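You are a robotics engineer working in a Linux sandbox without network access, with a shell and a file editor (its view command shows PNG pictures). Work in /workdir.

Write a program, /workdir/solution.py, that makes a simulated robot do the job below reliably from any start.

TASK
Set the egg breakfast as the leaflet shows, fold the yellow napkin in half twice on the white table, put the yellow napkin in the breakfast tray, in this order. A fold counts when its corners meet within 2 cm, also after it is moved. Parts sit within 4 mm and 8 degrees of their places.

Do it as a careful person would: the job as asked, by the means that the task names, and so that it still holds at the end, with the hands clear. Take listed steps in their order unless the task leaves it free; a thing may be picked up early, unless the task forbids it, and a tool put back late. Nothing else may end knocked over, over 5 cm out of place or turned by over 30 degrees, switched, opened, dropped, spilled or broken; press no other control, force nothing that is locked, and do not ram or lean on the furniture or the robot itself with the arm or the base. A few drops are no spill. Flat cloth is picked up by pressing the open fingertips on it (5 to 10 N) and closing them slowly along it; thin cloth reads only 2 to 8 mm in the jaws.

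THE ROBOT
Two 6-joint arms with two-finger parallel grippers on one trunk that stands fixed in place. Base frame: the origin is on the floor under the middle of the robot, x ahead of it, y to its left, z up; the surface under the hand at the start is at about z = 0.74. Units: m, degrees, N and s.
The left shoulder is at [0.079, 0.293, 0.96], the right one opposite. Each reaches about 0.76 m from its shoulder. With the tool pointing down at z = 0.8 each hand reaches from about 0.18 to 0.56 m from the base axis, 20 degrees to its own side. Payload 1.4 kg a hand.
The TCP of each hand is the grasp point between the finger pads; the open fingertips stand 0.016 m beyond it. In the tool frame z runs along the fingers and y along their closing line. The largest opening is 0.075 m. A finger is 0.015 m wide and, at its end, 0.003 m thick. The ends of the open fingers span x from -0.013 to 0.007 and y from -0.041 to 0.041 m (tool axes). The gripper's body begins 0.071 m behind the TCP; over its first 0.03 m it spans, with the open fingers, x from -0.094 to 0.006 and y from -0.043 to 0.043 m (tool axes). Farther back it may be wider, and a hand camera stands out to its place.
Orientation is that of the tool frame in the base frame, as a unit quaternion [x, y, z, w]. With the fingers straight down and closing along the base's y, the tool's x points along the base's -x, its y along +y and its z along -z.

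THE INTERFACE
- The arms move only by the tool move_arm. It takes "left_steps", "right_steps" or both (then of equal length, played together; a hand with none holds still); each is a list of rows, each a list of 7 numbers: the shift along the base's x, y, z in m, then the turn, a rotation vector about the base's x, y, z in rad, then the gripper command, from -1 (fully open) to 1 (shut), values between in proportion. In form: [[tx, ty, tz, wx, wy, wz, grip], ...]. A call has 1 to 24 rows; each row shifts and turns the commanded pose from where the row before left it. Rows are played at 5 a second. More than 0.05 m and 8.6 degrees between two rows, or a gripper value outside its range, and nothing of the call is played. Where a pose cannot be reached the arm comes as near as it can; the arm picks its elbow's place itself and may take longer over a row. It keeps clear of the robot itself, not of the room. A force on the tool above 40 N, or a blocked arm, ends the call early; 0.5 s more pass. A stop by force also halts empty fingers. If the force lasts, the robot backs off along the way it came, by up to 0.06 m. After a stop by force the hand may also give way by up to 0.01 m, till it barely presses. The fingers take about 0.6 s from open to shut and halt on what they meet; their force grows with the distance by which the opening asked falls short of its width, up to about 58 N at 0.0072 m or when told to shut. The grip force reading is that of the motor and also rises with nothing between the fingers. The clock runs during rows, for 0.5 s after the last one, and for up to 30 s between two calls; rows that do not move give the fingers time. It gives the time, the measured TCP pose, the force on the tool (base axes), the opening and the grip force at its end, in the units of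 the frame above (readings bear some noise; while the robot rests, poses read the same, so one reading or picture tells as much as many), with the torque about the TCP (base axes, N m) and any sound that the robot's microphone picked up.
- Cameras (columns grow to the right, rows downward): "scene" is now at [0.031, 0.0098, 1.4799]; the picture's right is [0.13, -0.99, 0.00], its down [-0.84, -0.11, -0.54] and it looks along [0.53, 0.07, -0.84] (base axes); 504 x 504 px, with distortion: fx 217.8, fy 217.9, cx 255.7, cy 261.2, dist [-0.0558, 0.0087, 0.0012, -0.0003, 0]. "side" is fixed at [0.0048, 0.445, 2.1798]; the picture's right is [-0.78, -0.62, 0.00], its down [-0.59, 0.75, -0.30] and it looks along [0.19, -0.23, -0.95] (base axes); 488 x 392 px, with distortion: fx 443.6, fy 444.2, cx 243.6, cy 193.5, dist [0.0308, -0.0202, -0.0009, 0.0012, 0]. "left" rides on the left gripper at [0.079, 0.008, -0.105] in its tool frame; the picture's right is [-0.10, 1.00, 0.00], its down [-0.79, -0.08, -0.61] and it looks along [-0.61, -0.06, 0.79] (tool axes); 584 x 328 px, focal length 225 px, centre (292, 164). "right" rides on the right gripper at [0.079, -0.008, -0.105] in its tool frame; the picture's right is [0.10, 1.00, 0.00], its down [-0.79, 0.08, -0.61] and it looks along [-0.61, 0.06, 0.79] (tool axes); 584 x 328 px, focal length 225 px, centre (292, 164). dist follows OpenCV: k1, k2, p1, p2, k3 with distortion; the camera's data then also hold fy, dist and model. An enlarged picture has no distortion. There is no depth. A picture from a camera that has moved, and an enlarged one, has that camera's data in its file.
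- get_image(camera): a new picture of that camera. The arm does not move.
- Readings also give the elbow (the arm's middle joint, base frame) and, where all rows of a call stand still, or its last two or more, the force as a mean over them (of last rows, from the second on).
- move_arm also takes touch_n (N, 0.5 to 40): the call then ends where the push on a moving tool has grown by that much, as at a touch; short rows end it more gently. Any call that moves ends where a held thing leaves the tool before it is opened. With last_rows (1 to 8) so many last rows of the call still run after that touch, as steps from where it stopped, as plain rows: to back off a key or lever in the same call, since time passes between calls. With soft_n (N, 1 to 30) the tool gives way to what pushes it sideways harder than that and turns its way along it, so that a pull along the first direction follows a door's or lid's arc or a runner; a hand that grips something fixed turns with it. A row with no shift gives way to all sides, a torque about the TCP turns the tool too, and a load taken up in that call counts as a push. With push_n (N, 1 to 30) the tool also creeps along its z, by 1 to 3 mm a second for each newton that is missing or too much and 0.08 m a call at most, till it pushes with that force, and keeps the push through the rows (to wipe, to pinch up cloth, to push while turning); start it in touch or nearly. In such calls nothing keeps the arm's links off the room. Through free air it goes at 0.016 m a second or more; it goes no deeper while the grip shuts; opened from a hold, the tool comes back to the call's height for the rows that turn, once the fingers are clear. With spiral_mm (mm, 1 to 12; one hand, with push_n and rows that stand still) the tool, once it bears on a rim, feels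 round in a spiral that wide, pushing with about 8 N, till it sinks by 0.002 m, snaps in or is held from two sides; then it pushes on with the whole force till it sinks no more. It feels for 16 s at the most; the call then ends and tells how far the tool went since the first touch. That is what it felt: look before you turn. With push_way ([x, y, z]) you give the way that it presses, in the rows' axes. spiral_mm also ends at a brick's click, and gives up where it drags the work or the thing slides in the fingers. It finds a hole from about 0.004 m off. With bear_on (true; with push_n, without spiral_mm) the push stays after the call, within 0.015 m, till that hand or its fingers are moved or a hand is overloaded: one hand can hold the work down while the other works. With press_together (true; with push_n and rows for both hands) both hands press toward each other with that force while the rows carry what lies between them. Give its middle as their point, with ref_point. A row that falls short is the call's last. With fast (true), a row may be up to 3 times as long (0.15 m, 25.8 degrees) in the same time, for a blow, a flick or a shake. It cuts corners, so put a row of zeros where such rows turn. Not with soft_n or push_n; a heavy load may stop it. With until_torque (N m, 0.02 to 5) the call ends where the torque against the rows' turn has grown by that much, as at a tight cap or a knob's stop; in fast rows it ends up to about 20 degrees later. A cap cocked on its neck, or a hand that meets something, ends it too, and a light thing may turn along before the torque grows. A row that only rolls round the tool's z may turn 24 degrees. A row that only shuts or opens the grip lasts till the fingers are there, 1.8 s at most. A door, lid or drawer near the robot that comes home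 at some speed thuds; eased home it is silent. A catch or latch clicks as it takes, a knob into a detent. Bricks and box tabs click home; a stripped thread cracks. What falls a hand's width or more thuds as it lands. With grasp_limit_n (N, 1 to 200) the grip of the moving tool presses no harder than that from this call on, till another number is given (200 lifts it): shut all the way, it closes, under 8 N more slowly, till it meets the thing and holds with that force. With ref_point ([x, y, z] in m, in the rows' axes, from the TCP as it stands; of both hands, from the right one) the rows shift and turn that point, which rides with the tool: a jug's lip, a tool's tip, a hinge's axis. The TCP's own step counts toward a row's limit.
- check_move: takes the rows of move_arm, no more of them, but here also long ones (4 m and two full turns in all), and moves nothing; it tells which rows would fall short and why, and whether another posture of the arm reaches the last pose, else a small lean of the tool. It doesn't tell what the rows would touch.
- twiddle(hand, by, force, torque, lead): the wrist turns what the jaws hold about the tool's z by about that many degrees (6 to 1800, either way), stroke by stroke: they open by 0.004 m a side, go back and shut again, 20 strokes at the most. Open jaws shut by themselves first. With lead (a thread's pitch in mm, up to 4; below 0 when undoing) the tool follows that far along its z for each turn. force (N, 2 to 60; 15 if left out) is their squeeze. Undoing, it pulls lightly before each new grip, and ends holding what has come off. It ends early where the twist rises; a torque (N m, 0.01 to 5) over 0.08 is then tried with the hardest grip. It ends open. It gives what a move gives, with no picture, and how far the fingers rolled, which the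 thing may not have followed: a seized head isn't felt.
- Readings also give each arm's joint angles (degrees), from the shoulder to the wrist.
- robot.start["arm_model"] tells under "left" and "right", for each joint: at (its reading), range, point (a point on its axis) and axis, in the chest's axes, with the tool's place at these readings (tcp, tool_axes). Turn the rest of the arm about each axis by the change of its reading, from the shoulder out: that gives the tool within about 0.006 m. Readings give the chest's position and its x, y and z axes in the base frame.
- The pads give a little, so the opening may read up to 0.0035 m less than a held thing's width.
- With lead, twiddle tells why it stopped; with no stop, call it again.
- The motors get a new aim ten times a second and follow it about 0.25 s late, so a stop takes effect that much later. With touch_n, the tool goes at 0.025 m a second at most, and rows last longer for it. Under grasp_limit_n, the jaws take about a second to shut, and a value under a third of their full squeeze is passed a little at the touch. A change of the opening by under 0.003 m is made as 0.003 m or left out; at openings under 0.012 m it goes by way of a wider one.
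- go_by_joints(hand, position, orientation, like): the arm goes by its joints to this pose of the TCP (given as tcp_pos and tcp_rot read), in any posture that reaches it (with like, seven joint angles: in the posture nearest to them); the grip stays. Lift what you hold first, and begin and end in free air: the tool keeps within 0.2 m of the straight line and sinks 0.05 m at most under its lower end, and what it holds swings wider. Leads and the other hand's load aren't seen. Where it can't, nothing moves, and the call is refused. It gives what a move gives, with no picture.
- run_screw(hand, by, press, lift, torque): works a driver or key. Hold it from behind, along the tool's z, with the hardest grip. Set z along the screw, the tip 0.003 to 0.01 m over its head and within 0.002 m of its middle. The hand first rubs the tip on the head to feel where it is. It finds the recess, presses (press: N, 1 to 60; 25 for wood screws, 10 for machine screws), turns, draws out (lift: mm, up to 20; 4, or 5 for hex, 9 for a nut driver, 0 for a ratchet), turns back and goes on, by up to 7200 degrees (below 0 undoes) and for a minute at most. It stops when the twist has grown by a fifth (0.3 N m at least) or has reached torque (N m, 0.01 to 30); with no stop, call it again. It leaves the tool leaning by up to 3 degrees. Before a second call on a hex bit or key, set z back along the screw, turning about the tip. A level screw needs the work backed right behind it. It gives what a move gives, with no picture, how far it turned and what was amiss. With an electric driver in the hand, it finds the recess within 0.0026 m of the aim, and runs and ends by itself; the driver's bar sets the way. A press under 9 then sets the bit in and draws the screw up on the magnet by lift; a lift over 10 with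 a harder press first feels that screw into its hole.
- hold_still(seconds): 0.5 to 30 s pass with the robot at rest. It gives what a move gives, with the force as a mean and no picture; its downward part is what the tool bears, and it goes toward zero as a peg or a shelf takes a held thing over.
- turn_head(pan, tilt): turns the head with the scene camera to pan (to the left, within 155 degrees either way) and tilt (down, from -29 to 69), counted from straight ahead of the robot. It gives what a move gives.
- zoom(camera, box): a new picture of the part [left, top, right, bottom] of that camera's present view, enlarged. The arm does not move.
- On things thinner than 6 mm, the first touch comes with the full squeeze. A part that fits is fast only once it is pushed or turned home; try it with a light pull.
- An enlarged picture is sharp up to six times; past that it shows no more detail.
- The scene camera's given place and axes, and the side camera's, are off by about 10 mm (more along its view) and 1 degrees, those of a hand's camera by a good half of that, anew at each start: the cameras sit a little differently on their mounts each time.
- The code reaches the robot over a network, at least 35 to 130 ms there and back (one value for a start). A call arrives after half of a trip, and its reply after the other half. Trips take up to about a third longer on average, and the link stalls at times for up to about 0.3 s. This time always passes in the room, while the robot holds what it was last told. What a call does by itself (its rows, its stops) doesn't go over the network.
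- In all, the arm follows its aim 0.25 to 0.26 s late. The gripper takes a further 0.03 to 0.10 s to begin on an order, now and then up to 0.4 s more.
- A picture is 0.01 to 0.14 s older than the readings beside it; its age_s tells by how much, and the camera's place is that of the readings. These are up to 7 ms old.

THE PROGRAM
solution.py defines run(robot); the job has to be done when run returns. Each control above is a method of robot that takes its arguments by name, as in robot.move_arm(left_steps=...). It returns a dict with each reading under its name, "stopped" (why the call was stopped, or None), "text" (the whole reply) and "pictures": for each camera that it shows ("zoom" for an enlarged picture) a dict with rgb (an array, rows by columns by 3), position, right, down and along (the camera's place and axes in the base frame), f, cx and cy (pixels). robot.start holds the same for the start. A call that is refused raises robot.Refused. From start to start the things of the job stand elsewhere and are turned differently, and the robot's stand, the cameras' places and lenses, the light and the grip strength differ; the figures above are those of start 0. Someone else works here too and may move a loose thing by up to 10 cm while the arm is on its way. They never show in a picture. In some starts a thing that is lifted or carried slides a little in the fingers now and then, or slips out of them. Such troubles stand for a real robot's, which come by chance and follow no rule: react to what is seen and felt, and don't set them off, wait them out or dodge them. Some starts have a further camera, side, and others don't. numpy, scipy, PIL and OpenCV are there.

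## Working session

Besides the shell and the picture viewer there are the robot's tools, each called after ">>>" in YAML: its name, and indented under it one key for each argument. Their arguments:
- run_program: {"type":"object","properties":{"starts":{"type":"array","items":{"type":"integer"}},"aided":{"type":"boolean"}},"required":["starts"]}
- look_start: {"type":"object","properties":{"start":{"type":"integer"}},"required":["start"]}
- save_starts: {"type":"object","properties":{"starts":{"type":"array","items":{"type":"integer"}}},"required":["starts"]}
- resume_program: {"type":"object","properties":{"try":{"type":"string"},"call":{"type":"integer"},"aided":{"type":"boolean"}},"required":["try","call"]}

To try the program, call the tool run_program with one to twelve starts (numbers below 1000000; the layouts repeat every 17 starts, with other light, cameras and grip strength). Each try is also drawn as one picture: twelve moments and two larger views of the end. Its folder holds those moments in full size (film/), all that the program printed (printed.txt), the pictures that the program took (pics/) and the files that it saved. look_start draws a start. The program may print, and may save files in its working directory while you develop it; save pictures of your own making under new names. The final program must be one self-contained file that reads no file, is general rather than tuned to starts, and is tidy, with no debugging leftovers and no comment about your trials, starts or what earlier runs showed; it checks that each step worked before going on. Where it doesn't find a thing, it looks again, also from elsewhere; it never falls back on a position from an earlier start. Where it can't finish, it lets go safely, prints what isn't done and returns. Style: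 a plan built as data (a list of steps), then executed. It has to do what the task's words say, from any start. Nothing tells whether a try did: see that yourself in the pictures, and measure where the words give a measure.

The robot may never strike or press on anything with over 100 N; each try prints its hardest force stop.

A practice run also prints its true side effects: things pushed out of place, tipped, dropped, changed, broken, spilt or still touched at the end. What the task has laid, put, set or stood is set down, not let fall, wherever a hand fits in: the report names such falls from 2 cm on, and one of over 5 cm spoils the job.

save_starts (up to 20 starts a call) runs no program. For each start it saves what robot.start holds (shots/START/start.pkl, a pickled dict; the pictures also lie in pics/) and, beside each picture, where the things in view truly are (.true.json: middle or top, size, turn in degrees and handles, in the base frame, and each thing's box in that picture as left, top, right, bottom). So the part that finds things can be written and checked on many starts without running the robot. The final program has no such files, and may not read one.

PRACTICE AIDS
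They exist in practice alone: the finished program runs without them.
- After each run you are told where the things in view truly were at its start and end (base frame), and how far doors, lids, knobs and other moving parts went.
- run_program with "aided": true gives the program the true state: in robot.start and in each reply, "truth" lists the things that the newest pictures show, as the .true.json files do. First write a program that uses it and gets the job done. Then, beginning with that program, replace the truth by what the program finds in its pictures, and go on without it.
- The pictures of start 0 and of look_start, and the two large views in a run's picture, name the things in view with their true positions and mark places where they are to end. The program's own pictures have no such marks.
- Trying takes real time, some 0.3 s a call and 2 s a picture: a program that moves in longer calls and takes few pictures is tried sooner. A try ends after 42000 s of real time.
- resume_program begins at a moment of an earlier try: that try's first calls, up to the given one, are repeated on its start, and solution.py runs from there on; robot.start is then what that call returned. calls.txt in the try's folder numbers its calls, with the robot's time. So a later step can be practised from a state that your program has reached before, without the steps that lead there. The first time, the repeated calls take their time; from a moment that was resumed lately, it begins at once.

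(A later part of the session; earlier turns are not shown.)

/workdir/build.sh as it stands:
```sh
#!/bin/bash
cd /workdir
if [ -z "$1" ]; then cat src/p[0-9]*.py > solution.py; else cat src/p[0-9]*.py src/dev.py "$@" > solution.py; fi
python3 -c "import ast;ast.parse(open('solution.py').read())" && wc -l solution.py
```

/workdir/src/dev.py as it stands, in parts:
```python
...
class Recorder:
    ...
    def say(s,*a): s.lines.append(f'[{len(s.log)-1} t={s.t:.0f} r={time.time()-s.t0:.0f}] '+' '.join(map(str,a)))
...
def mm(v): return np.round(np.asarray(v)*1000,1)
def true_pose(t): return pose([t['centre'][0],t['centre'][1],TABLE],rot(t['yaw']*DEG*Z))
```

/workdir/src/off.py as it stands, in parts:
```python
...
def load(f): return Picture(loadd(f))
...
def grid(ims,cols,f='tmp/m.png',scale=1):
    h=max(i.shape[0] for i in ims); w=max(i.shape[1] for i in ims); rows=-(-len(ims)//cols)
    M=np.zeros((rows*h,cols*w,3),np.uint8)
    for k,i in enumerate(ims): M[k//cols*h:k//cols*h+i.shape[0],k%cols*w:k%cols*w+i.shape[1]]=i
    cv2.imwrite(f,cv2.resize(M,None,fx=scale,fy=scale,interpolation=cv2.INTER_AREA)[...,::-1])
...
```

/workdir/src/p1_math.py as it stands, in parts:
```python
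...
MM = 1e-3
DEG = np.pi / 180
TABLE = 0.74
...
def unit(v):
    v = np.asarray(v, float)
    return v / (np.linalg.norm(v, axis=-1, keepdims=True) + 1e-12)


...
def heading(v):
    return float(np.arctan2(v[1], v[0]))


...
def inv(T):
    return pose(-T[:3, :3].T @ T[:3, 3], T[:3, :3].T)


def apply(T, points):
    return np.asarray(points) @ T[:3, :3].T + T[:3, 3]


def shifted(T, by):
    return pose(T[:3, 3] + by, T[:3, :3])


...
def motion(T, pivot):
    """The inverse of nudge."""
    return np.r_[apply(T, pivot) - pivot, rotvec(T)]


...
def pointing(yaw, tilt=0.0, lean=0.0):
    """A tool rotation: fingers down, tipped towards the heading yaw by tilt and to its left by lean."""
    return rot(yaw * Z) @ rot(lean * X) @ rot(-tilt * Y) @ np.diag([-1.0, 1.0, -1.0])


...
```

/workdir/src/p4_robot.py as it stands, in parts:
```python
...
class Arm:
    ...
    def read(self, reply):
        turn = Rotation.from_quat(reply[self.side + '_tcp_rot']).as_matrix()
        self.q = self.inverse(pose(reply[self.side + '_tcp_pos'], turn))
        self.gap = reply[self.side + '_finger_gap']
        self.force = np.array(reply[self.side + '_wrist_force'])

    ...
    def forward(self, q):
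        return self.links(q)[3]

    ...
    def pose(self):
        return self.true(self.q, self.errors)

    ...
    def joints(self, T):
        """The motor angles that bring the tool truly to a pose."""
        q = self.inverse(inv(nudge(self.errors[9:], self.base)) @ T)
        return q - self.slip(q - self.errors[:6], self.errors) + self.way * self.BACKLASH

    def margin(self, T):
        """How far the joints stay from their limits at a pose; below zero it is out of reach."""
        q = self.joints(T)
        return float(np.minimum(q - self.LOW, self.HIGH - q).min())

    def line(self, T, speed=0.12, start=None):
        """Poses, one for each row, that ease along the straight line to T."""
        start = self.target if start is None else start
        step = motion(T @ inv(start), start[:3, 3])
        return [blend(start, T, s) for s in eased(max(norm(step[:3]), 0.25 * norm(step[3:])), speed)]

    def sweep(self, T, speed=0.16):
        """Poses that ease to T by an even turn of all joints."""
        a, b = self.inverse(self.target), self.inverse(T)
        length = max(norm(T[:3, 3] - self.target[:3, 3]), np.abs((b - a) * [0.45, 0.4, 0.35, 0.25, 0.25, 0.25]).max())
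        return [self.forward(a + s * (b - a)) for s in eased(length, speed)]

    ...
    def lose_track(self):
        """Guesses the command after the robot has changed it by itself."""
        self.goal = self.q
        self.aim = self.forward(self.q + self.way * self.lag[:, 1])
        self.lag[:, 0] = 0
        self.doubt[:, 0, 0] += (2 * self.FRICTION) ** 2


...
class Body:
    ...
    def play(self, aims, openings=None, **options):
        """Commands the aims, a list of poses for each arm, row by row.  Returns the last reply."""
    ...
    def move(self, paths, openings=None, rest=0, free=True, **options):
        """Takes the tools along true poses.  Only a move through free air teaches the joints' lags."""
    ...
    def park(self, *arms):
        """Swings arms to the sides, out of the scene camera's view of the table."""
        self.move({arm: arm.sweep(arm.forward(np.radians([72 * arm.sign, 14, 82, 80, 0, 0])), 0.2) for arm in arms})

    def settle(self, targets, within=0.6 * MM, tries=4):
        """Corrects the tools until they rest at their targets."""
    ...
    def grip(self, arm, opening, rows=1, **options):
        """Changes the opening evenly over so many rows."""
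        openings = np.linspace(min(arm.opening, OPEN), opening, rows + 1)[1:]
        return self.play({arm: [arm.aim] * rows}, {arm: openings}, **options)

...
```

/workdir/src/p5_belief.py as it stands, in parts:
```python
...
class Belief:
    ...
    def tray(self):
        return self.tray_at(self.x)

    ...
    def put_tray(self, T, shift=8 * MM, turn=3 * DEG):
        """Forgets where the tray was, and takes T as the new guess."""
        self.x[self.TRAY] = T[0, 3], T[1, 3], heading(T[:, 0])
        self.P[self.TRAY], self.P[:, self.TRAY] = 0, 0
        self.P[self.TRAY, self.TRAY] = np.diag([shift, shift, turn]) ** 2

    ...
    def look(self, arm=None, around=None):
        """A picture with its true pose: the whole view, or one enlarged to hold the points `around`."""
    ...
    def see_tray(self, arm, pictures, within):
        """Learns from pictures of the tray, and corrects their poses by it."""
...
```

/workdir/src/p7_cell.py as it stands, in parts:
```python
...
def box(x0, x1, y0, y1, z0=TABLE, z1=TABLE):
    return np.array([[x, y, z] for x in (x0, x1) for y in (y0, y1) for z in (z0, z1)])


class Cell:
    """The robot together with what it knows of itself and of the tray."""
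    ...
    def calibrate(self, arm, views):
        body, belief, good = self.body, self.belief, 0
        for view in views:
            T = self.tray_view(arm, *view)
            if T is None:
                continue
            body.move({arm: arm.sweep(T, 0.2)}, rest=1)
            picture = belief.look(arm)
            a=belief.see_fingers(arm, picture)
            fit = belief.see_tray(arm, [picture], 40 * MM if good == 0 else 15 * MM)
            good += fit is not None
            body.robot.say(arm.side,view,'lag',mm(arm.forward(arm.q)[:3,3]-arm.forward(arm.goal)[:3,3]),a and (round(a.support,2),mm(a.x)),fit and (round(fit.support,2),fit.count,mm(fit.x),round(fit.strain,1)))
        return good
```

View /workdir/tmp/m.png

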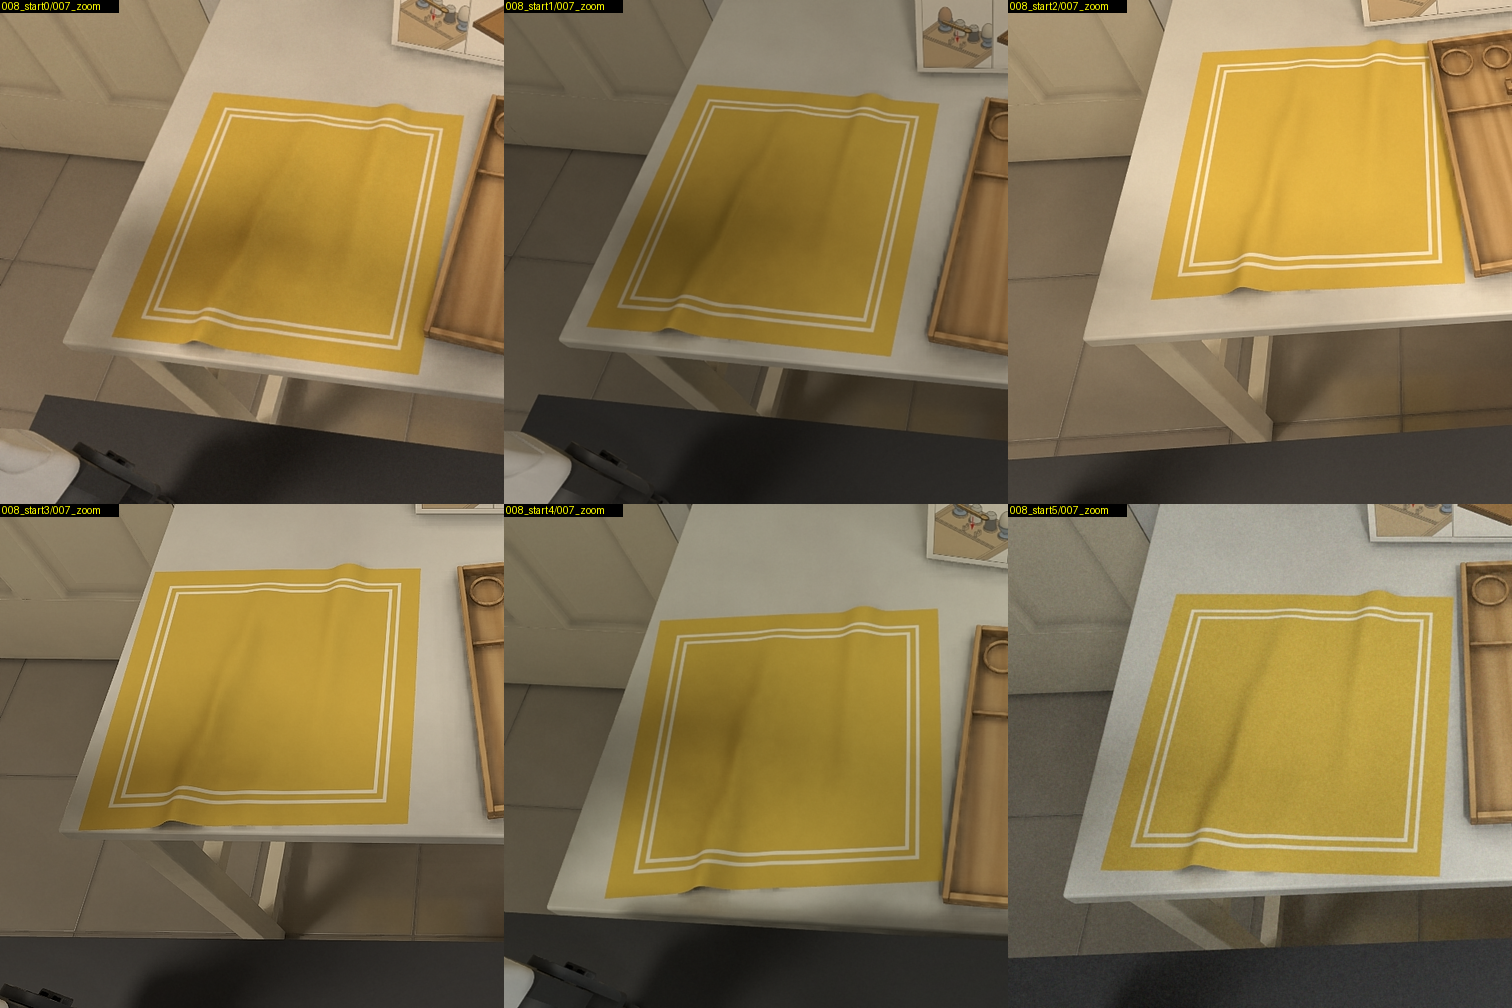

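```bash
cd /workdir; python3 - <<'E'
f='/workdir/src/p7_cell.py'; s=open(f).read()
s=s.replace("a and (round(a.support,2),mm(a.x)),fit and (round(fit.support,2),fit.count,","a and round(a.support,2),fit and (round(fit.support,2),int(fit.count),")
open(f,'w').write(s)
E
cat > src/x_cloth.py <<'E'
VIEWS=[(0,10,0,.42),(35,10,-15,.38),(-30,25,10,.34)]
def setup(robot,sides):
    c=Cell(robot); body=c.body; b=c.belief
    body.park(*body.arms)
    T=true_pose(robot.truth['breakfast tray'][0])
    p=b.look(None,apply(T,box(-.145,.145,-.2,.2,0,.02)))
    b.put_tray(T,1*MM,.4*DEG)
    f=b.see_tray(None,[p],30*MM)
    for a in body.arms[::-1]:
        if a.side in sides:
            c.calibrate(a,VIEWS)
            if a.side=='right': body.park(a)
    return c
def corners(robot): return np.array(robot.truth['yellow napkin'][0]['own_corners'])
def shot(c,label='',around=None):
    robot=c.body.robot; K=corners(robot); y=c.belief.tray[1,3]
    c.belief.look(None,box(.2,.68,y+.08,y+.56) if around is None else around)
    t=robot.truth['yellow napkin'][0]
    robot.say(label,mm(corners(robot)).astype(int).tolist(),t.get('top_z'),t.get('lies_open'))
def tip_pose(point,R):
    tips=np.array([[7,0,16],[-5,0,16],[-13,0,8]])*MM@R.T
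    low=tips[:,2].min(); mid=tips[tips[:,2]<low+1*MM].mean(0)
    return pose(np.r_[point[:2]-mid[:2],point[2]-low],R)
def st(arm): return f'z{mm(arm.pose[2,3]-TABLE)} F{arm.force} gap{mm(arm.gap)}'
def pinch(c,arm,point,R,opening,force,step=4*MM,limit=None):
    body=c.body; robot=body.robot
    T=tip_pose(np.r_[point[:2],TABLE],R)
    up=shifted(T,50*MM*Z)
    body.move({arm:arm.sweep(up)},{arm:[opening]})
    low=shifted(T,9*MM*Z)
    body.move({arm:arm.line(low,.08)},rest=1); body.settle({arm:low},1.5*MM,2)
    robot.say('above',st(arm),mm(motion(arm.pose@inv(low),low[:3,3])))
    r=body.play({arm:[arm.aim]*7},push_n=force,push_way=[0,0,-1])
    robot.say('pressed',st(arm),mm(motion(arm.pose@inv(T),T[:3,3])),r[arm.side+'_torque'],r['stopped'])
    r=body.grip(arm,0,int(opening/step),push_n=force,push_way=[0,0,-1])
    robot.say('closed',st(arm),mm(motion(arm.pose@inv(T),T[:3,3])),r[arm.side+'_gripper_force'],r['stopped'])
    return T
def unpress(c,arm):
    arm.aim=arm.forward(arm.q+arm.way*arm.lag[:,1]+arm.lag[:,0]); arm.goal=arm.q
E
cat > src/e7.py <<'E'
@recorded
def run(robot):
    k=[460,444,522,502,393,479].index(round(robot.truth['breakfast tray'][0]['centre'][0]*1000))
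    opening,force=[(20,7),(30,7),(45,7),(30,10),(20,10),(60,9)][k]; opening*=MM
    robot.say('variant',opening,force)
    c=setup(robot,['left']); body=c.body; arm=body.left
    K=corners(robot); ex=unit(K[1]-K[2]); ey=unit(K[2]-K[3]); yaw=heading(ex)
    spots=[(K[2]+12*MM*ex-(opening/2+10*MM)*ey,yaw,0),(K[3]+.2*ex+(opening/2+.09)*ey,yaw,5),(K[1]-.012*ex-.15*ey,yaw,35)]
    for point,yaw,tilt in spots:
        R=pointing(yaw,tilt*DEG)
        while arm.margin(tip_pose(point,R))<3*DEG or arm.margin(shifted(tip_pose(point,R),.07*Z))<2*DEG: tilt+=5; R=pointing(yaw,tilt*DEG); assert tilt<70
        robot.say('spot',mm(point),tilt)
        T=pinch(c,arm,point,R,opening,force)
        near=arm.pose[:3,3]+box(-.03,.03,-.03,.03,-.02,.01)
        c.belief.look(arm,near)
        arm.aim=shifted(arm.aim,0*Z); before=arm.aim
        body.play({arm:[shifted(before,z*Z) for z in (.01,.02,.035,.05,.065,.07)]}); arm.way=np.sign(arm.q-arm.joints(T)); arm.lose_track()
        robot.say('lifted',st(arm)); c.belief.look(arm); shot(c,'lifted')
        body.move({arm:arm.line(shifted(T,8*MM*Z),.08)},free=False)
        body.grip(arm,opening)
        body.move({arm:arm.line(shifted(T,.08*Z))}); shot(c,'released')
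    body.park(arm); shot(c,'end')
E
./build.sh src/x_cloth.py src/e7.py
```

```text
849 solution.py
```

>>> run_program:
  starts: [0,1,2,3,4,5]
  aided: true

```text
start 0: the program ran to its end; ended at 82 s after 53 calls; force stops 0; side effects: none; picture: runs/009_start0/film.png
truly, at the start (base frame, m): breakfast tray middle [0.46, -0.02, 0.751], turned -96.0 degrees; egg cup middle [0.412, -0.222, 0.765], turned -91.0 degrees; brown boiled egg middle [0.511, -0.377, 0.768], turned -163.0 degrees; egg cup middle [0.43, -0.41, 0.761], turned 118.0 degrees; white boiled egg middle [0.487, -0.223, 0.776], turned -91.0 degrees; salt shaker middle [0.562, -0.225, 0.772], turned -91.0 degrees; pepper shaker middle [0.561, -0.292, 0.772], turned -91.0 degrees; wooden egg spoon middle [0.331, -0.255, 0.756], turned -91.0 degrees; yellow napkin middle [0.44, 0.292, 0.742], its own corners [[0.619, 0.116, 0.74], [0.619, 0.469, 0.74], [0.259, 0.466, 0.74], [0.259, 0.116, 0.74]], 100% lying open; white table top [0.596, -0.19, 0.74], turned 90.0 degrees; breakfast tray top [0.403, -0.014, 0.746], turned -96.0 degrees; egg cup tray middle [0.436, -0.257, 0.748], turned -91.0 degrees
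truly, at the end (base frame, m): breakfast tray middle [0.461, -0.019, 0.751], turned -96.0 degrees; egg cup middle [0.412, -0.222, 0.765], turned -91.0 degrees; brown boiled egg middle [0.511, -0.377, 0.768], turned -163.0 degrees; egg cup middle [0.43, -0.41, 0.761], turned 118.0 degrees; white boiled egg middle [0.487, -0.223, 0.776], turned -91.0 degrees; salt shaker middle [0.562, -0.225, 0.772], turned -91.0 degrees; pepper shaker middle [0.561, -0.292, 0.772], turned -91.0 degrees; wooden egg spoon middle [0.331, -0.255, 0.756], turned -91.0 degrees; yellow napkin middle [0.428, 0.283, 0.742], its own corners [[0.597, 0.116, 0.747], [0.588, 0.472, 0.74], [0.251, 0.43, 0.74], [0.279, 0.123, 0.74]], 86% lying open; white table top [0.596, -0.19, 0.74], turned 90.0 degrees; breakfast tray top [0.403, -0.013, 0.746], turned -96.0 degrees

start 1: the program ran to its end; ended at 81 s after 53 calls; force stops 0; side effects: none; picture: runs/009_start1/film.png
truly, at the start (base frame, m): breakfast tray middle [0.444, -0.028, 0.751], turned -95.0 degrees; egg cup middle [0.431, -0.229, 0.765], turned -87.0 degrees; brown boiled egg middle [0.509, -0.293, 0.776], turned -87.0 degrees; egg cup middle [0.434, -0.297, 0.765], turned -87.0 degrees; white boiled egg middle [0.424, -0.413, 0.768], turned 34.0 degrees; salt shaker middle [0.58, -0.22, 0.772], turned -87.0 degrees; pepper shaker middle [0.584, -0.288, 0.772], turned -87.0 degrees; wooden egg spoon middle [0.353, -0.268, 0.756], turned -87.0 degrees; yellow napkin middle [0.444, 0.319, 0.742], its own corners [[0.623, 0.143, 0.74], [0.624, 0.496, 0.74], [0.264, 0.493, 0.74], [0.263, 0.144, 0.74]], 100% lying open; white table top [0.596, -0.19, 0.74], turned 90.0 degrees; breakfast tray top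 [0.387, -0.024, 0.746], turned -95.0 degrees; egg cup tray middle [0.457, -0.261, 0.748], turned -87.0 degrees
truly, at the end (base frame, m): breakfast tray middle [0.444, -0.028, 0.751], turned -95.0 degrees; egg cup middle [0.431, -0.229, 0.765], turned -87.0 degrees; brown boiled egg middle [0.509, -0.293, 0.776], turned -87.0 degrees; egg cup middle [0.434, -0.297, 0.765], turned -87.0 degrees; white boiled egg middle [0.424, -0.413, 0.768], turned 34.0 degrees; salt shaker middle [0.58, -0.22, 0.772], turned -87.0 degrees; pepper shaker middle [0.584, -0.288, 0.772], turned -87.0 degrees; wooden egg spoon middle [0.353, -0.268, 0.756], turned -87.0 degrees; yellow napkin middle [0.433, 0.319, 0.743], its own corners [[0.611, 0.198, 0.74], [0.621, 0.473, 0.74], [0.267, 0.473, 0.74], [0.26, 0.146, 0.74]], 89% lying open; white table top [0.596, -0.19, 0.74], turned 90.0 degrees; breakfast tray top [0.387, -0.024, 0.746], turned -95.0 degrees

start 2: the program ran to its end; ended at 86 s after 54 calls; force stops 0; side effects: none; picture: runs/009_start2/film.png
truly, at the start (base frame, m): breakfast tray middle [0.522, -0.155, 0.751], turned -84.0 degrees; egg cup middle [0.528, -0.554, 0.761], turned 168.0 degrees; brown boiled egg middle [0.538, -0.445, 0.776], turned -94.0 degrees; egg cup middle [0.465, -0.41, 0.765], turned 130.0 degrees; white boiled egg middle [0.542, -0.377, 0.776], turned -94.0 degrees; salt shaker middle [0.617, -0.382, 0.772], turned -94.0 degrees; pepper shaker middle [0.613, -0.45, 0.772], turned -94.0 degrees; wooden egg spoon middle [0.385, -0.401, 0.756], turned -94.0 degrees; yellow napkin middle [0.515, 0.129, 0.742], its own corners [[0.693, -0.049, 0.74], [0.696, 0.305, 0.74], [0.336, 0.304, 0.74], [0.333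, -0.045, 0.74]], 100% lying open; white table top [0.646, -0.34, 0.74], turned 90.0 degrees; breakfast tray top [0.465, -0.162, 0.746], turned -84.0 degrees; egg cup tray middle [0.49, -0.407, 0.748], turned -94.0 degrees
truly, at the end (base frame, m): breakfast tray middle [0.516, -0.15, 0.751], turned -81.0 degrees; egg cup middle [0.528, -0.554, 0.761], turned 168.0 degrees; brown boiled egg middle [0.538, -0.445, 0.776], turned -94.0 degrees; egg cup middle [0.465, -0.41, 0.765], turned 130.0 degrees; white boiled egg middle [0.542, -0.377, 0.776], turned -94.0 degrees; salt shaker middle [0.617, -0.382, 0.772], turned -94.0 degrees; pepper shaker middle [0.613, -0.45, 0.772], turned -94.0 degrees; wooden egg spoon middle [0.385, -0.401, 0.756], turned -94.0 degrees; yellow napkin middle [0.519, 0.126, 0.743], its own corners [[0.683, -0.037, 0.74], [0.682, 0.296, 0.74], [0.341, 0.243, 0.74], [0.344, 0.004, 0.74]], 80% lying open; white table top [0.646, -0.34, 0.74], turned 90.0 degrees; breakfast tray top [0.46, -0.158, 0.746], turned -81.0 degrees

start 3: the program ran to its end; ended at 81 s after 53 calls; force stops 0; side effects: none; picture: runs/009_start3/film.png
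truly, at the start (base frame, m): breakfast tray middle [0.502, -0.083, 0.751], turned -82.0 degrees; egg cup middle [0.483, -0.276, 0.765], turned -90.0 degrees; brown boiled egg middle [0.47, -0.344, 0.772], turned -161.0 degrees; egg cup middle [0.489, -0.45, 0.761], turned -88.0 degrees; white boiled egg middle [0.558, -0.276, 0.776], turned -90.0 degrees; salt shaker middle [0.633, -0.276, 0.772], turned -90.0 degrees; pepper shaker middle [0.633, -0.344, 0.772], turned -90.0 degrees; wooden egg spoon middle [0.403, -0.311, 0.756], turned -90.0 degrees; yellow napkin middle [0.484, 0.279, 0.742], its own corners [[0.669, 0.109, 0.74], [0.657, 0.463, 0.74], [0.298, 0.447, 0.74], [0.309, 0.098, 0.74]], 100% lying open; white table top [0.646, -0.24, 0.74], turned 90.0 degrees; breakfast tray top [0.445, -0.091, 0.746], turned -82.0 degrees; egg cup tray middle [0.508, -0.31, 0.748], turned -90.0 degrees
truly, at the end (base frame, m): breakfast tray middle [0.502, -0.083, 0.751], turned -82.0 degrees; egg cup middle [0.483, -0.276, 0.765], turned -90.0 degrees; brown boiled egg middle [0.47, -0.344, 0.772], turned -161.0 degrees; egg cup middle [0.489, -0.45, 0.761], turned -88.0 degrees; white boiled egg middle [0.558, -0.276, 0.776], turned -90.0 degrees; salt shaker middle [0.633, -0.276, 0.772], turned -90.0 degrees; pepper shaker middle [0.633, -0.344, 0.772], turned -90.0 degrees; wooden egg spoon middle [0.403, -0.311, 0.756], turned -90.0 degrees; yellow napkin middle [0.48, 0.271, 0.743], its own corners [[0.653, 0.123, 0.74], [0.658, 0.439, 0.74], [0.306, 0.404, 0.74], [0.318, 0.089, 0.74]], 90% lying open; white table top [0.646, -0.24, 0.74], turned 90.0 degrees; breakfast tray top [0.445, -0.091, 0.746], turned -82.0 degrees

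start 4: the program ran to its end; ended at 75 s after 51 calls; force stops 0; side effects: none; picture: runs/009_start4/film.png
truly, at the start (base frame, m): breakfast tray middle [0.393, -0.063, 0.751], turned -92.0 degrees; egg cup middle [0.384, -0.296, 0.765], turned 29.0 degrees; brown boiled egg middle [0.45, -0.438, 0.768], turned 110.0 degrees; egg cup middle [0.37, -0.423, 0.761], turned -35.0 degrees; white boiled egg middle [0.461, -0.27, 0.776], turned -89.0 degrees; salt shaker middle [0.536, -0.268, 0.772], turned -89.0 degrees; pepper shaker middle [0.537, -0.336, 0.772], turned -89.0 degrees; wooden egg spoon middle [0.306, -0.308, 0.756], turned -89.0 degrees; yellow napkin middle [0.409, 0.259, 0.742], its own corners [[0.607, 0.104, 0.74], [0.567, 0.456, 0.74], [0.21, 0.412, 0.74], [0.249, 0.064, 0.74]], 100% lying open; white table top [0.546, -0.24, 0.74], turned 90.0 degrees; breakfast tray top [0.336, -0.061, 0.746], turned -92.0 degrees; egg cup tray middle [0.411, -0.305, 0.748], turned -89.0 degrees
truly, at the end (base frame, m): breakfast tray middle [0.393, -0.063, 0.751], turned -92.0 degrees; egg cup middle [0.384, -0.296, 0.765], turned 29.0 degrees; brown boiled egg middle [0.45, -0.438, 0.768], turned 110.0 degrees; egg cup middle [0.37, -0.423, 0.761], turned -35.0 degrees; white boiled egg middle [0.461, -0.27, 0.776], turned -89.0 degrees; salt shaker middle [0.536, -0.268, 0.772], turned -89.0 degrees; pepper shaker middle [0.537, -0.336, 0.772], turned -89.0 degrees; wooden egg spoon middle [0.306, -0.308, 0.756], turned -89.0 degrees; yellow napkin middle [0.443, 0.264, 0.743], its own corners [[0.632, 0.116, 0.74], [0.616, 0.426, 0.74], [0.26, 0.424, 0.74], [0.287, 0.075, 0.74]], 93% lying open; white table top [0.546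, -0.24, 0.74], turned 90.0 degrees; breakfast tray top [0.336, -0.061, 0.746], turned -92.0 degrees

start 5: the program ran to its end; ended at 89 s after 54 calls; force stops 0; side effects: none; picture: runs/009_start5/film.png
truly, at the start (base frame, m): breakfast tray middle [0.479, -0.115, 0.751], turned -90.0 degrees; egg cup middle [0.425, -0.315, 0.765], turned -91.0 degrees; brown boiled egg middle [0.51, -0.504, 0.768], turned 26.0 degrees; egg cup middle [0.423, -0.383, 0.765], turned -91.0 degrees; white boiled egg middle [0.5, -0.317, 0.776], turned -91.0 degrees; salt shaker middle [0.575, -0.319, 0.772], turned -91.0 degrees; pepper shaker middle [0.573, -0.387, 0.772], turned -91.0 degrees; wooden egg spoon middle [0.344, -0.348, 0.756], turned -91.0 degrees; yellow napkin middle [0.443, 0.202, 0.742], its own corners [[0.612, 0.016, 0.74], [0.632, 0.369, 0.74], [0.273, 0.386, 0.74], [0.252, 0.038, 0.74]], 100% lying open; white table top [0.596, -0.29, 0.74], turned 90.0 degrees; breakfast tray top [0.421, -0.115, 0.746], turned -90.0 degrees; egg cup tray middle [0.449, -0.35, 0.748], turned -91.0 degrees
truly, at the end (base frame, m): breakfast tray middle [0.479, -0.115, 0.751], turned -90.0 degrees; egg cup middle [0.425, -0.315, 0.765], turned -91.0 degrees; brown boiled egg middle [0.51, -0.504, 0.768], turned 26.0 degrees; egg cup middle [0.423, -0.383, 0.765], turned -91.0 degrees; white boiled egg middle [0.5, -0.317, 0.776], turned -91.0 degrees; salt shaker middle [0.575, -0.319, 0.772], turned -91.0 degrees; pepper shaker middle [0.573, -0.387, 0.772], turned -91.0 degrees; wooden egg spoon middle [0.344, -0.348, 0.756], turned -91.0 degrees; yellow napkin middle [0.421, 0.212, 0.743], its own corners [[0.574, 0.05, 0.74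], [0.603, 0.369, 0.74], [0.26, 0.349, 0.742], [0.25, 0.044, 0.74]], 86% lying open; white table top [0.596, -0.29, 0.74], turned 90.0 degrees; breakfast tray top [0.421, -0.115, 0.746], turned -90.0 degrees
```

```bash
cd /workdir; cut -c1-170 runs/009_start1/log.txt; for i in 0 2 3 4 5; do echo; grep -E "variant|pressed|closed|lifted z" runs/009_start$i/log.txt | cut -d']' -f2- | cut -c1-130; done; ls runs/009_start1/pics/*.png | xargs -n1 basename | tr '\n' ' '
```

```text
[0 t=0 r=0] variant 0.03 7
[6 t=13 r=51] left (0, 10, 0, 0.42) lag [-2.9  4.8 -7.1] 0.96 (0.91, 95, array([  7.5, -13.1,   0.6,  -9.7, -32.1, -10.2]), 3.1)
[8 t=16 r=64] left (35, 10, -15, 0.38) lag [ 2.2  0.4 -2.1] 0.96 (0.96, 72, array([ 1.1,  0.7,  0.5, -3.1, -2.4,  1.1]), 0.5)
[10 t=20 r=80] left (-30, 25, 10, 0.34) lag [ 0.5 -1.4  1.3] 0.92 (0.94, 88, array([-0.1, -1.1,  3.2,  0.4, -5.7,  3. ]), 3.2)
[10 t=20 r=80] spot [275.9 468.1 740. ] 0
[14 t=28 r=131] above z29.8 F[-3.  -1.8 -0.9] gap30.4 [  7.8   4.7   4.8   8.6 -18.8   3.3]
[15 t=30 r=154] pressed z19.9 F[-2.  -1.4  7.2] gap30.4 [ 13.3   8.    3.9  21.  -38.8   1.2] [-0.1, 0.07, 0.01] None
[16 t=33 r=207] closed z19.1 F[ 0.4  0.4 10. ] gap0.0 [ 13.3   7.8   3.1  25.  -34.7   3.1] 41.1 None
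[18 t=35 r=235] lifted z70.2 F[ 0.3  0.9 -2.7] gap0.0
[20 t=35 r=239] lifted [[610, 148, 740], [617, 508, 740], [264, 488, 740], [250, 161, 740]] 0.751 1.0
[24 t=39 r=268] released [[610, 148, 740], [617, 508, 740], [264, 488, 740], [250, 161, 740]] 0.751 1.0
[24 t=39 r=268] spot [463.3 250.7 740. ] 5
[28 t=45 r=318] above z27.3 F[-1.2 -0.4 -1.7] gap30.0 [ 1.1 -0.6  1.8  1.5  0.3  0.1]
[29 t=47 r=341] pressed z21.7 F[-4.3  0.6  4.3] gap30.0 [ 10.6  -2.    5.1  -2.2 -35.7   1.7] [-0.03, 0.03, 0.01] None
[30 t=54 r=501] closed z20.4 F[-2.1 -0.7 10.3] gap1.8 [ 11.6  -1.8   3.8 -10.3 -39.8   1.5] 24.6 None
[32 t=56 r=550] lifted z58.4 F[ 1.  -0.6 -2.9] gap1.6
[34 t=56 r=557] lifted [[604, 210, 740], [622, 469, 740], [268, 472, 740], [267, 145, 740]] 0.789 0.86
[38 t=61 r=619] released [[611, 198, 740], [621, 473, 740], [267, 473, 740], [260, 146, 740]] 0.768 0.89
[38 t=61 r=619] spot [611.6 345.9 740. ] 35
[41 t=66 r=641] above z26.2 F[3.3 1.  1.1] gap29.6 [ 0.4 -1.   0.1 -0.  -2.  -0.6]
[42 t=68 r=653] pressed z21.0 F[-4.8 -0.3  8.2] gap29.6 [ 0.8 -1.3  3.9  0.6 -2.  -2.5] [-0.12, 0.2, -0.04] None
[43 t=71 r=678] closed z20.3 F[-9.6 -0.6  9.5] gap0.0 [  5.7  -2.1   3.1   2.7 -23.5  -8.4] 41.7 None
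[45 t=73 r=697] lifted z49.3 F[-1.2  0.7 -2.6] gap0.0
[47 t=73 r=700] lifted [[611, 198, 740], [621, 473, 740], [267, 473, 740], [260, 146, 740]] 0.768 0.89
[51 t=76 r=727] released [[611, 198, 740], [621, 473, 740], [267, 473, 740], [260, 146, 740]] 0.768 0.89
[53 t=81 r=741] end [[611, 198, 740], [621, 473, 740], [267, 473, 740], [260, 146, 740]] 0.768 0.89

 variant 0.02 7
 pressed z19.2 F[-1.7 -0.4  8.1] gap19.5 [ 12.5   6.6   3.2  18.5 -37.4 -10.7] [-0.11, 0.05, 0.0] None
 closed z18.7 F[-2.3 -2.9 11.2] gap0.0 [ 12.3   6.2   2.7  14.5 -35.4 -12.7] 44.2 None
 lifted z71.1 F[ 0.4  0.  -3. ] gap0.0
 pressed z20.5 F[-4.7  0.3  6.1] gap20.1 [-0.   0.1  4.  -1.7 -0.5 -5.2] [-0.07, 0.07, 0.03] None
 closed z19.9 F[-4.1  0.3  8.9] gap0.0 [ 1.6 -1.5  3.3 -5.7 -0.5 -5.4] 44.7 None
 lifted z60.8 F[-4.8  1.5 -1.7] gap0.0
 pressed z20.8 F[-8.2  0.4  6.5] gap20.1 [0.7 0.9 3.7 0.9 2.  4.5] [0.02, 0.09, -0.05] None
 closed z20.3 F[-10.4   0.2   8.9] gap0.0 [  8.5   1.3   3.2   3.1 -23.3   5.1] 44.9 None
 lifted z55.1 F[-4.3 -0.1 -1.9] gap0.0

 variant 0.045 7
 pressed z17.5 F[-2.2  1.2  9.2] gap45.1 [-0.5 -1.8  1.5 -5.7  1.8 -5.4] [0.11, 0.0, 0.03] None
 closed z17.0 F[-3.2  1.9 10.5] gap0.0 [ -0.5  -1.7   1.   -3.7   3.7 -13.4] 40.8 None
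 lifted z65.3 F[ 1.   0.7 -2.5] gap0.0
 pressed z19.8 F[-5.7  2.9  5.8] gap45.1 [ 1.9  0.9  2.5 -0.7 -5.1  1.4] [0.04, 0.09, 0.05] None
 closed z19.3 F[ 4.4 -3.2 10.7] gap1.7 [ 13.2  -3.    2.  -14.7 -45.   -1. ] 52.7 None
 lifted z39.6 F[ 1.  -1.6 -2.7] gap1.7
 pressed z28.8 F[-6.2  2.6  1.2] gap45.1 [  4.5  -2.5  12.   -8.  -23.5  -1.7] [0.06, 0.06, 0.04] None
 closed z16.3 F[-12.6   3.7   7.4] gap0.0 [ 12.2  -3.3  -0.4  -7.4 -57.7   2.2] 40.9 None
 lifted z44.7 F[-8.   1.3 -0.8] gap0.0

 variant 0.03 10
 pressed z21.6 F[-3.8 -2.  11. ] gap30.4 [  5.9   3.7   5.6   9.2 -24.3  -6.5] [0.09, -0.07, 0.04] None
 closed z21.5 F[-2.5 -2.  13.2] gap0.0 [  6.2   4.4   5.5  11.2 -22.3  -6.5] 41.9 None
 lifted z68.9 F[-0.1 -1.5 -2.2] gap0.0
 pressed z23.7 F[-8.2  2.1  8.1] gap30.0 [ 0.4 -0.1  7.2  2.6 -1.4 -1.2] [-0.02, -0.05, -0.05] None
 closed z23.2 F[-6.1  1.3 13.1] gap1.6 [ 2.2 -0.6  6.6  0.7 -3.4 -1.3] 54.6 None
 lifted z47.3 F[-2.5 -0.1 -1.3] gap1.6
 pressed z23.9 F[-5.5  0.2  6. ] gap30.4 [  5.9  -1.4   6.7   3.9 -28.   -4.3] [-0.03, 0.08, 0.04] None
 closed z22.6 F[-12.9   0.1  10.3] gap0.0 [ 12.   -1.7   5.5   5.6 -53.1  -1.8] 42.0 None
 lifted z43.5 F[ 0.9  0.3 -1.7] gap0.0

 variant 0.02 10
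 pressed z18.5 F[ 1.  -1.4  6.3] gap20.4 [  7.6   3.4   2.5   8.2 -21.7   0.2] [-0.06, -0.04, -0.03] None
 closed z18.5 F[-0.8 -0.4  4.4] gap13.7 [  7.3   3.1   2.5   8.2 -21.7   4.2] 0.1 None
 lifted z81.3 F[ 0.1 -0.3 -2.8] gap0.0
 pressed z20.6 F[-4.4  0.4  8.9] gap19.9 [-0.3 -0.1  4.   2.9 -2.3 -2.1] [-0.04, 0.05, 0.07] None
 closed z20.0 F[-6.6  1.3 12.4] gap0.0 [  1.2  -0.9   3.5 -13.2   1.   -2.8] 3.6 None
 lifted z54.2 F[-2.2 -0.8 -3.2] gap0.0
 pressed z19.9 F[-4.9 -0.5  7.8] gap19.9 [ 13.    1.5   2.8   4.3 -65.3   1.2] [-0.01, 0.06, -0.01] None
 closed z18.6 F[-5.8  0.1 10.1] gap0.0 [  32.2    2.8    1.5    9.3 -144.4    2.6] 45.1 None
 lifted z35.4 F[ 4.2 -0.6 -3.8] gap0.0

 variant 0.06 9
 pressed z19.4 F[-1.4 -0.7 12.9] gap59.9 [ 2.7 -1.   3.4  3.9 -5.4  2. ] [0.26, 0.07, -0.1] None
 closed z19.4 F[-0.1  0.9 13.2] gap1.5 [ 2.6  0.2  3.4 11.9 -3.7  2.1] 33.0 None
 lifted z72.6 F[ 1.  -0.2 -3.9] gap1.5
 pressed z22.7 F[-3.4  0.2  5.8] gap59.9 [  6.4  -1.4   6.2  -5.8 -23.3  -0.3] [0.1, 0.06, 0.03] None
 closed z22.0 F[-1.   0.8 11.7] gap1.9 [ 10.9  -1.6   5.5  -8.  -37.2  -4.4] 51.6 None
 lifted z51.4 F[-0.6 -0.2 -2.4] gap1.9
 pressed z21.9 F[-7.2  1.3  4.9] gap59.9 [  5.9  -0.3   4.8  -6.9 -26.6   1.2] [0.06, 0.05, 0.02] None
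 closed z20.4 F[-8.7  1.  10.6] gap0.0 [ 18.1  -0.3   3.3  -0.2 -70.3   8.1] 40.0 None
 lifted z43.4 F[ 2.6 -0.6 -2.3] gap0.0
000_left.png 000_right.png 000_scene.png 000_side.png 004_zoom.png 008_left.png 010_left.png 013_left.png 022_zoom.png 024_left.png 025_zoom.png 030_zoom.png 039_zoom.png 041_left.png 042_zoom.png 047_zoom.png 055_zoom.png 057_left.png 058_zoom.png 063_zoom.png 065_zoom.png 
```

```bash
cd /workdir; cat > tmp/v.py <<'E'
exec(open('src/off.py').read())
ims=[]
for s in (1,2,5):
    F=sorted(glob.glob(f'runs/009_start{s}/pics/*.png'))[8:]
    for k in (0,1,4,5): ims.append(cv2.imread(F[k])[...,::-1])
grid(ims,4,scale=.8)
E
python3 tmp/v.py
```

```text
(no output)
```

View /workdir/tmp/m.png

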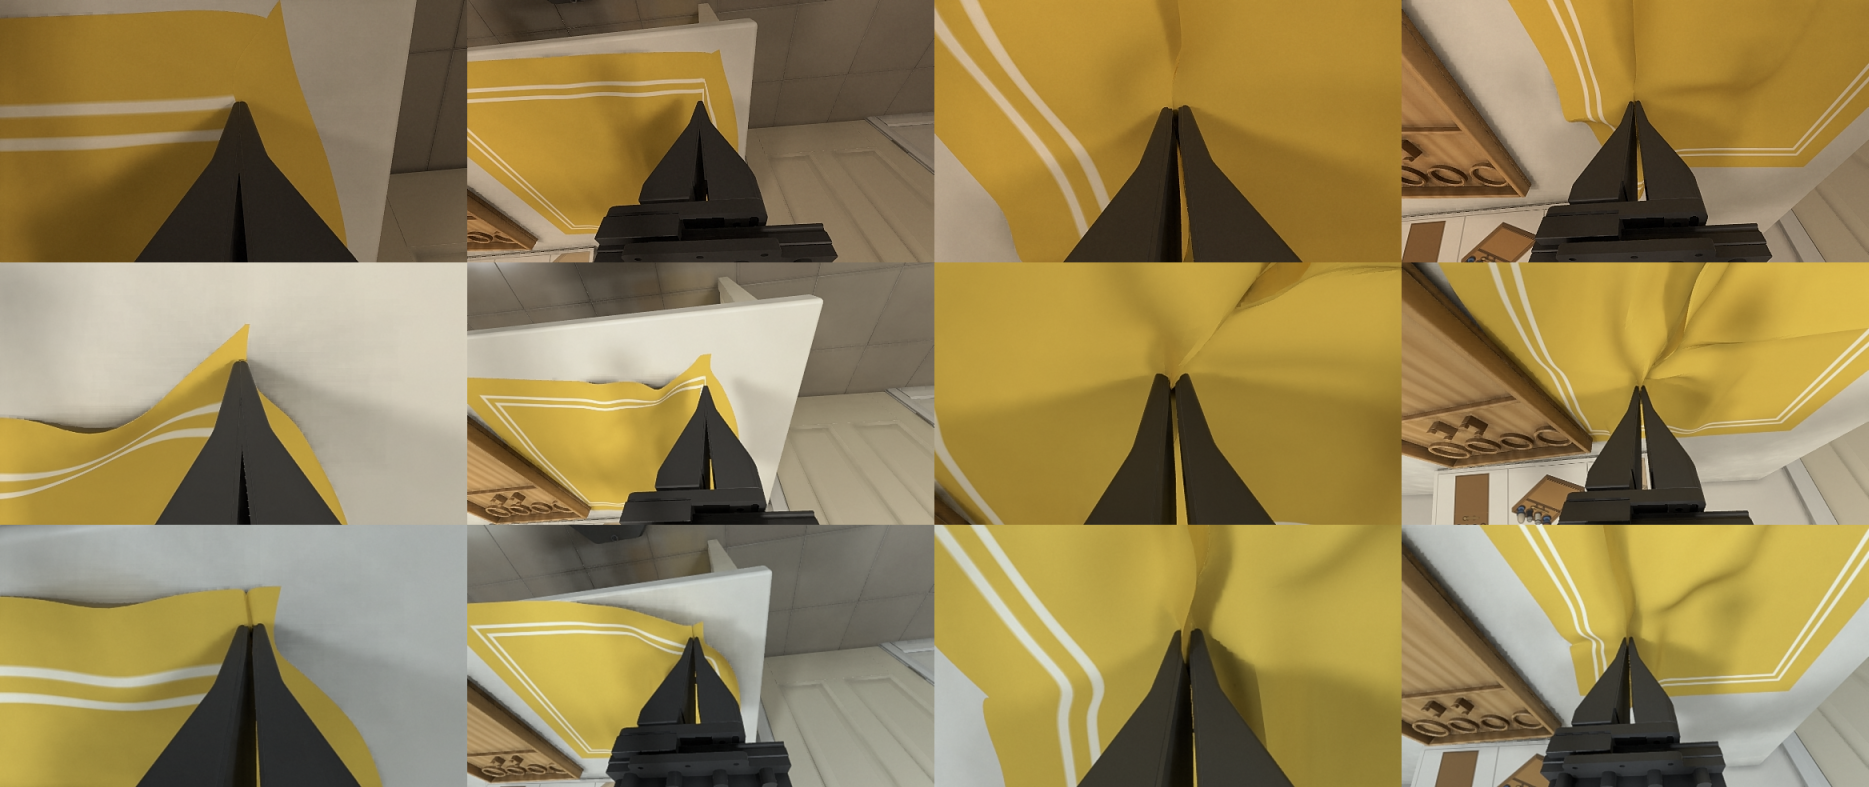

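```bash
cd /workdir; for i in 0 2 3 4 5; do echo; grep -E "variant|spot|lifted \[|released" runs/009_start$i/log.txt | cut -d']' -f2- | cut -c1-130; done; python3 - <<'E'
import pickle
L=pickle.load(open('/workdir/runs/009_start1/log.pkl','rb'))
for k in range(0,21):
    r=L[k][2]; t=[t for t in r.get('truth',[]) if t['name']=='yellow napkin']
    print(k,L[k][0],r.get('t'),t and t[0]['own_corners'])
print(t)
E
```

```text
 variant 0.02 7
 spot [271.  446.1 740. ] 0
 lifted [[619, 126, 740], [602, 485, 740], [263, 461, 740], [269, 128, 740]] 0.749 0.97
 released [[619, 126, 740], [602, 485, 740], [263, 461, 740], [269, 128, 740]] 0.749 0.97
 spot [459.  217.7 740. ] 5
 lifted [[598, 116, 748], [588, 472, 740], [251, 430, 740], [279, 123, 740]] 0.757 0.86
 released [[597, 116, 747], [588, 472, 740], [251, 430, 740], [279, 123, 740]] 0.757 0.86
 spot [607.  318.9 740. ] 35
 lifted [[597, 116, 747], [588, 472, 740], [251, 430, 740], [279, 123, 740]] 0.757 0.86
 released [[597, 116, 747], [588, 472, 740], [251, 430, 740], [279, 123, 740]] 0.757 0.86

 variant 0.045 7
 spot [347.7 271.5 740. ] 0
 lifted [[693, -48, 740], [687, 312, 740], [336, 274, 740], [335, -28, 740]] 0.753 0.94
 released [[693, -48, 740], [687, 312, 740], [336, 274, 740], [335, -28, 740]] 0.753 0.94
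 spot [534.   68.1 740. ] 15
 lifted [[683, -37, 740], [683, 275, 740], [349, 244, 740], [343, 1, 740]] 0.777 0.77
 released [[683, -37, 740], [690, 279, 740], [343, 246, 740], [342, -1, 740]] 0.776 0.79
 spot [682.7 155.  740. ] 40
 lifted [[683, -37, 740], [691, 279, 740], [343, 246, 740], [342, -1, 740]] 0.776 0.8
 released [[683, -37, 740], [682, 296, 740], [341, 243, 740], [344, 4, 740]] 0.777 0.8

 variant 0.03 10
 spot [310.8 422.5 740. ] 0
 lifted [[654, 114, 740], [650, 473, 740], [298, 430, 740], [294, 115, 740]] 0.754 1.0
 released [[654, 114, 740], [650, 473, 740], [298, 430, 740], [294, 115, 740]] 0.754 1.0
 spot [505.5 211.9 740. ] 5
 lifted [[639, 134, 740], [655, 435, 740], [303, 411, 740], [314, 98, 740]] 0.775 0.87
 released [[653, 124, 740], [657, 440, 740], [305, 403, 740], [317, 89, 740]] 0.78 0.9
 spot [649.7 312.5 740. ] 35
 lifted [[653, 124, 740], [657, 439, 740], [305, 403, 740], [317, 89, 740]] 0.78 0.9
 released [[653, 123, 740], [658, 439, 740], [306, 404, 740], [318, 89, 740]] 0.78 0.9

 variant 0.02 10
 spot [224.1 393.6 740. ] 0
 lifted [[607, 105, 740], [564, 461, 740], [211, 412, 740], [249, 62, 740]] 0.746 1.0
 released [[607, 105, 740], [564, 461, 740], [211, 412, 740], [249, 62, 740]] 0.746 1.0
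 spot [436.4 187.8 740. ] 5
 lifted [[607, 118, 740], [571, 442, 740], [218, 402, 740], [255, 61, 740]] 0.772 0.97
 released [[607, 118, 740], [571, 442, 740], [218, 402, 740], [255, 61, 740]] 0.772 0.97
 spot [571.8 305.5 740. ] 35
 lifted [[632, 117, 740], [617, 423, 740], [262, 424, 740], [285, 75, 740]] 0.764 0.93
 released [[632, 116, 740], [616, 426, 740], [260, 424, 740], [287, 75, 740]] 0.764 0.93

 variant 0.06 9
 spot [282.6 345.5 740. ] 0
 lifted [[592, 33, 740], [603, 392, 740], [265, 351, 790], [233, 61, 740]] 0.796 0.95
 released [[593, 33, 740], [604, 392, 740], [260, 356, 741], [233, 60, 740]] 0.763 0.96
 spot [459.  148.3 740. ] 5
 lifted [[575, 64, 740], [610, 354, 740], [268, 342, 742], [259, 44, 740]] 0.785 0.81
 released [[573, 50, 740], [603, 369, 740], [260, 349, 742], [250, 44, 740]] 0.762 0.86
 spot [611.  219.8 740. ] 35
 lifted [[574, 50, 740], [603, 369, 740], [260, 349, 742], [250, 44, 740]] 0.762 0.86
 released [[574, 50, 740], [603, 369, 740], [260, 349, 742], [250, 44, 740]] 0.762 0.86
0 start 0.0 [[0.623, 0.143, 0.74], [0.624, 0.496, 0.74], [0.264, 0.493, 0.74], [0.263, 0.144, 0.74]]
1 move_arm 3.4 [[0.623, 0.143, 0.74], [0.624, 0.496, 0.74], [0.264, 0.493, 0.74], [0.263, 0.144, 0.74]]
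2 move_arm 6.6 [[0.623, 0.143, 0.74], [0.624, 0.496, 0.74], [0.264, 0.493, 0.74], [0.263, 0.144, 0.74]]
3 zoom None [[0.623, 0.143, 0.74], [0.624, 0.496, 0.74], [0.264, 0.493, 0.74], [0.263, 0.144, 0.74]]
4 move_arm 10.0 [[0.623, 0.143, 0.74], [0.624, 0.496, 0.74], [0.264, 0.493, 0.74], [0.263, 0.144, 0.74]]
5 move_arm 13.0 [[0.623, 0.143, 0.74], [0.624, 0.496, 0.74], [0.264, 0.493, 0.74], [0.263, 0.144, 0.74]]
6 get_image None [[0.623, 0.143, 0.74], [0.624, 0.496, 0.74], [0.264, 0.493, 0.74], [0.263, 0.144, 0.74]]
7 move_arm 15.8 [[0.623, 0.143, 0.74], [0.624, 0.496, 0.74], [0.264, 0.493, 0.74], [0.263, 0.144, 0.74]]
8 get_image None [[0.623, 0.143, 0.74], [0.624, 0.496, 0.74], [0.264, 0.493, 0.74], [0.263, 0.144, 0.74]]
9 move_arm 19.5 [[0.623, 0.143, 0.74], [0.624, 0.496, 0.74], [0.264, 0.493, 0.74], [0.263, 0.144, 0.74]]
10 get_image None [[0.623, 0.143, 0.74], [0.624, 0.496, 0.74], [0.264, 0.493, 0.74], [0.263, 0.144, 0.74]]
11 move_arm 24.1 [[0.623, 0.143, 0.74], [0.624, 0.496, 0.74], [0.264, 0.493, 0.74], [0.263, 0.144, 0.74]]
12 move_arm 25.7 [[0.623, 0.143, 0.74], [0.624, 0.496, 0.74], [0.264, 0.493, 0.74], [0.263, 0.144, 0.74]]
13 move_arm 26.7 [[0.623, 0.143, 0.74], [0.624, 0.496, 0.74], [0.264, 0.493, 0.74], [0.263, 0.144, 0.74]]
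14 move_arm 27.7 [[0.623, 0.143, 0.74], [0.624, 0.496, 0.74], [0.264, 0.493, 0.74], [0.263, 0.144, 0.74]]
15 move_arm 29.7 [[0.623, 0.143, 0.74], [0.624, 0.496, 0.74], [0.264, 0.493, 0.74], [0.263, 0.144, 0.74]]
16 move_arm 32.7 [[0.61, 0.148, 0.74], [0.617, 0.508, 0.74], [0.263, 0.484, 0.74], [0.25, 0.161, 0.74]]
17 zoom None [[0.61, 0.148, 0.74], [0.617, 0.508, 0.74], [0.263, 0.484, 0.74], [0.25, 0.161, 0.74]]
18 move_arm 34.6 [[0.61, 0.148, 0.74], [0.617, 0.508, 0.74], [0.264, 0.488, 0.74], [0.25, 0.161, 0.74]]
19 get_image None [[0.61, 0.148, 0.74], [0.617, 0.508, 0.74], [0.264, 0.488, 0.74], [0.25, 0.161, 0.74]]
20 zoom None [[0.61, 0.148, 0.74], [0.617, 0.508, 0.74], [0.264, 0.488, 0.74], [0.25, 0.161, 0.74]]
[{'name': 'yellow napkin', 'centre': [0.435, 0.332, 0.741], 'corners': [[0.264, 0.488, 0.74], [0.25, 0.161, 0.74], [0.61, 0.148, 0.74], [0.617, 0.508, 0.74]], 'top_z': 0.751, 'own_corners': [[0.61, 0.148, 0.74], [0.617, 0.508, 0.74], [0.264, 0.488, 0.74], [0.25, 0.161, 0.74]], 'lies_open': 1.0}]
```

```bash
cd /workdir; cat > tmp/v.py <<'E'
exec(open('src/off.py').read())
ims=[]
for s in (0,1,5):
    F=sorted(glob.glob(f'runs/009_start{s}/pics/*.png'))[8:]
    for k in (3,6,7,12): ims.append(cv2.imread(F[k])[40:440,:,::-1])
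grid(ims,4,scale=.9)
E
python3 tmp/v.py
```

```text
(no output)
```

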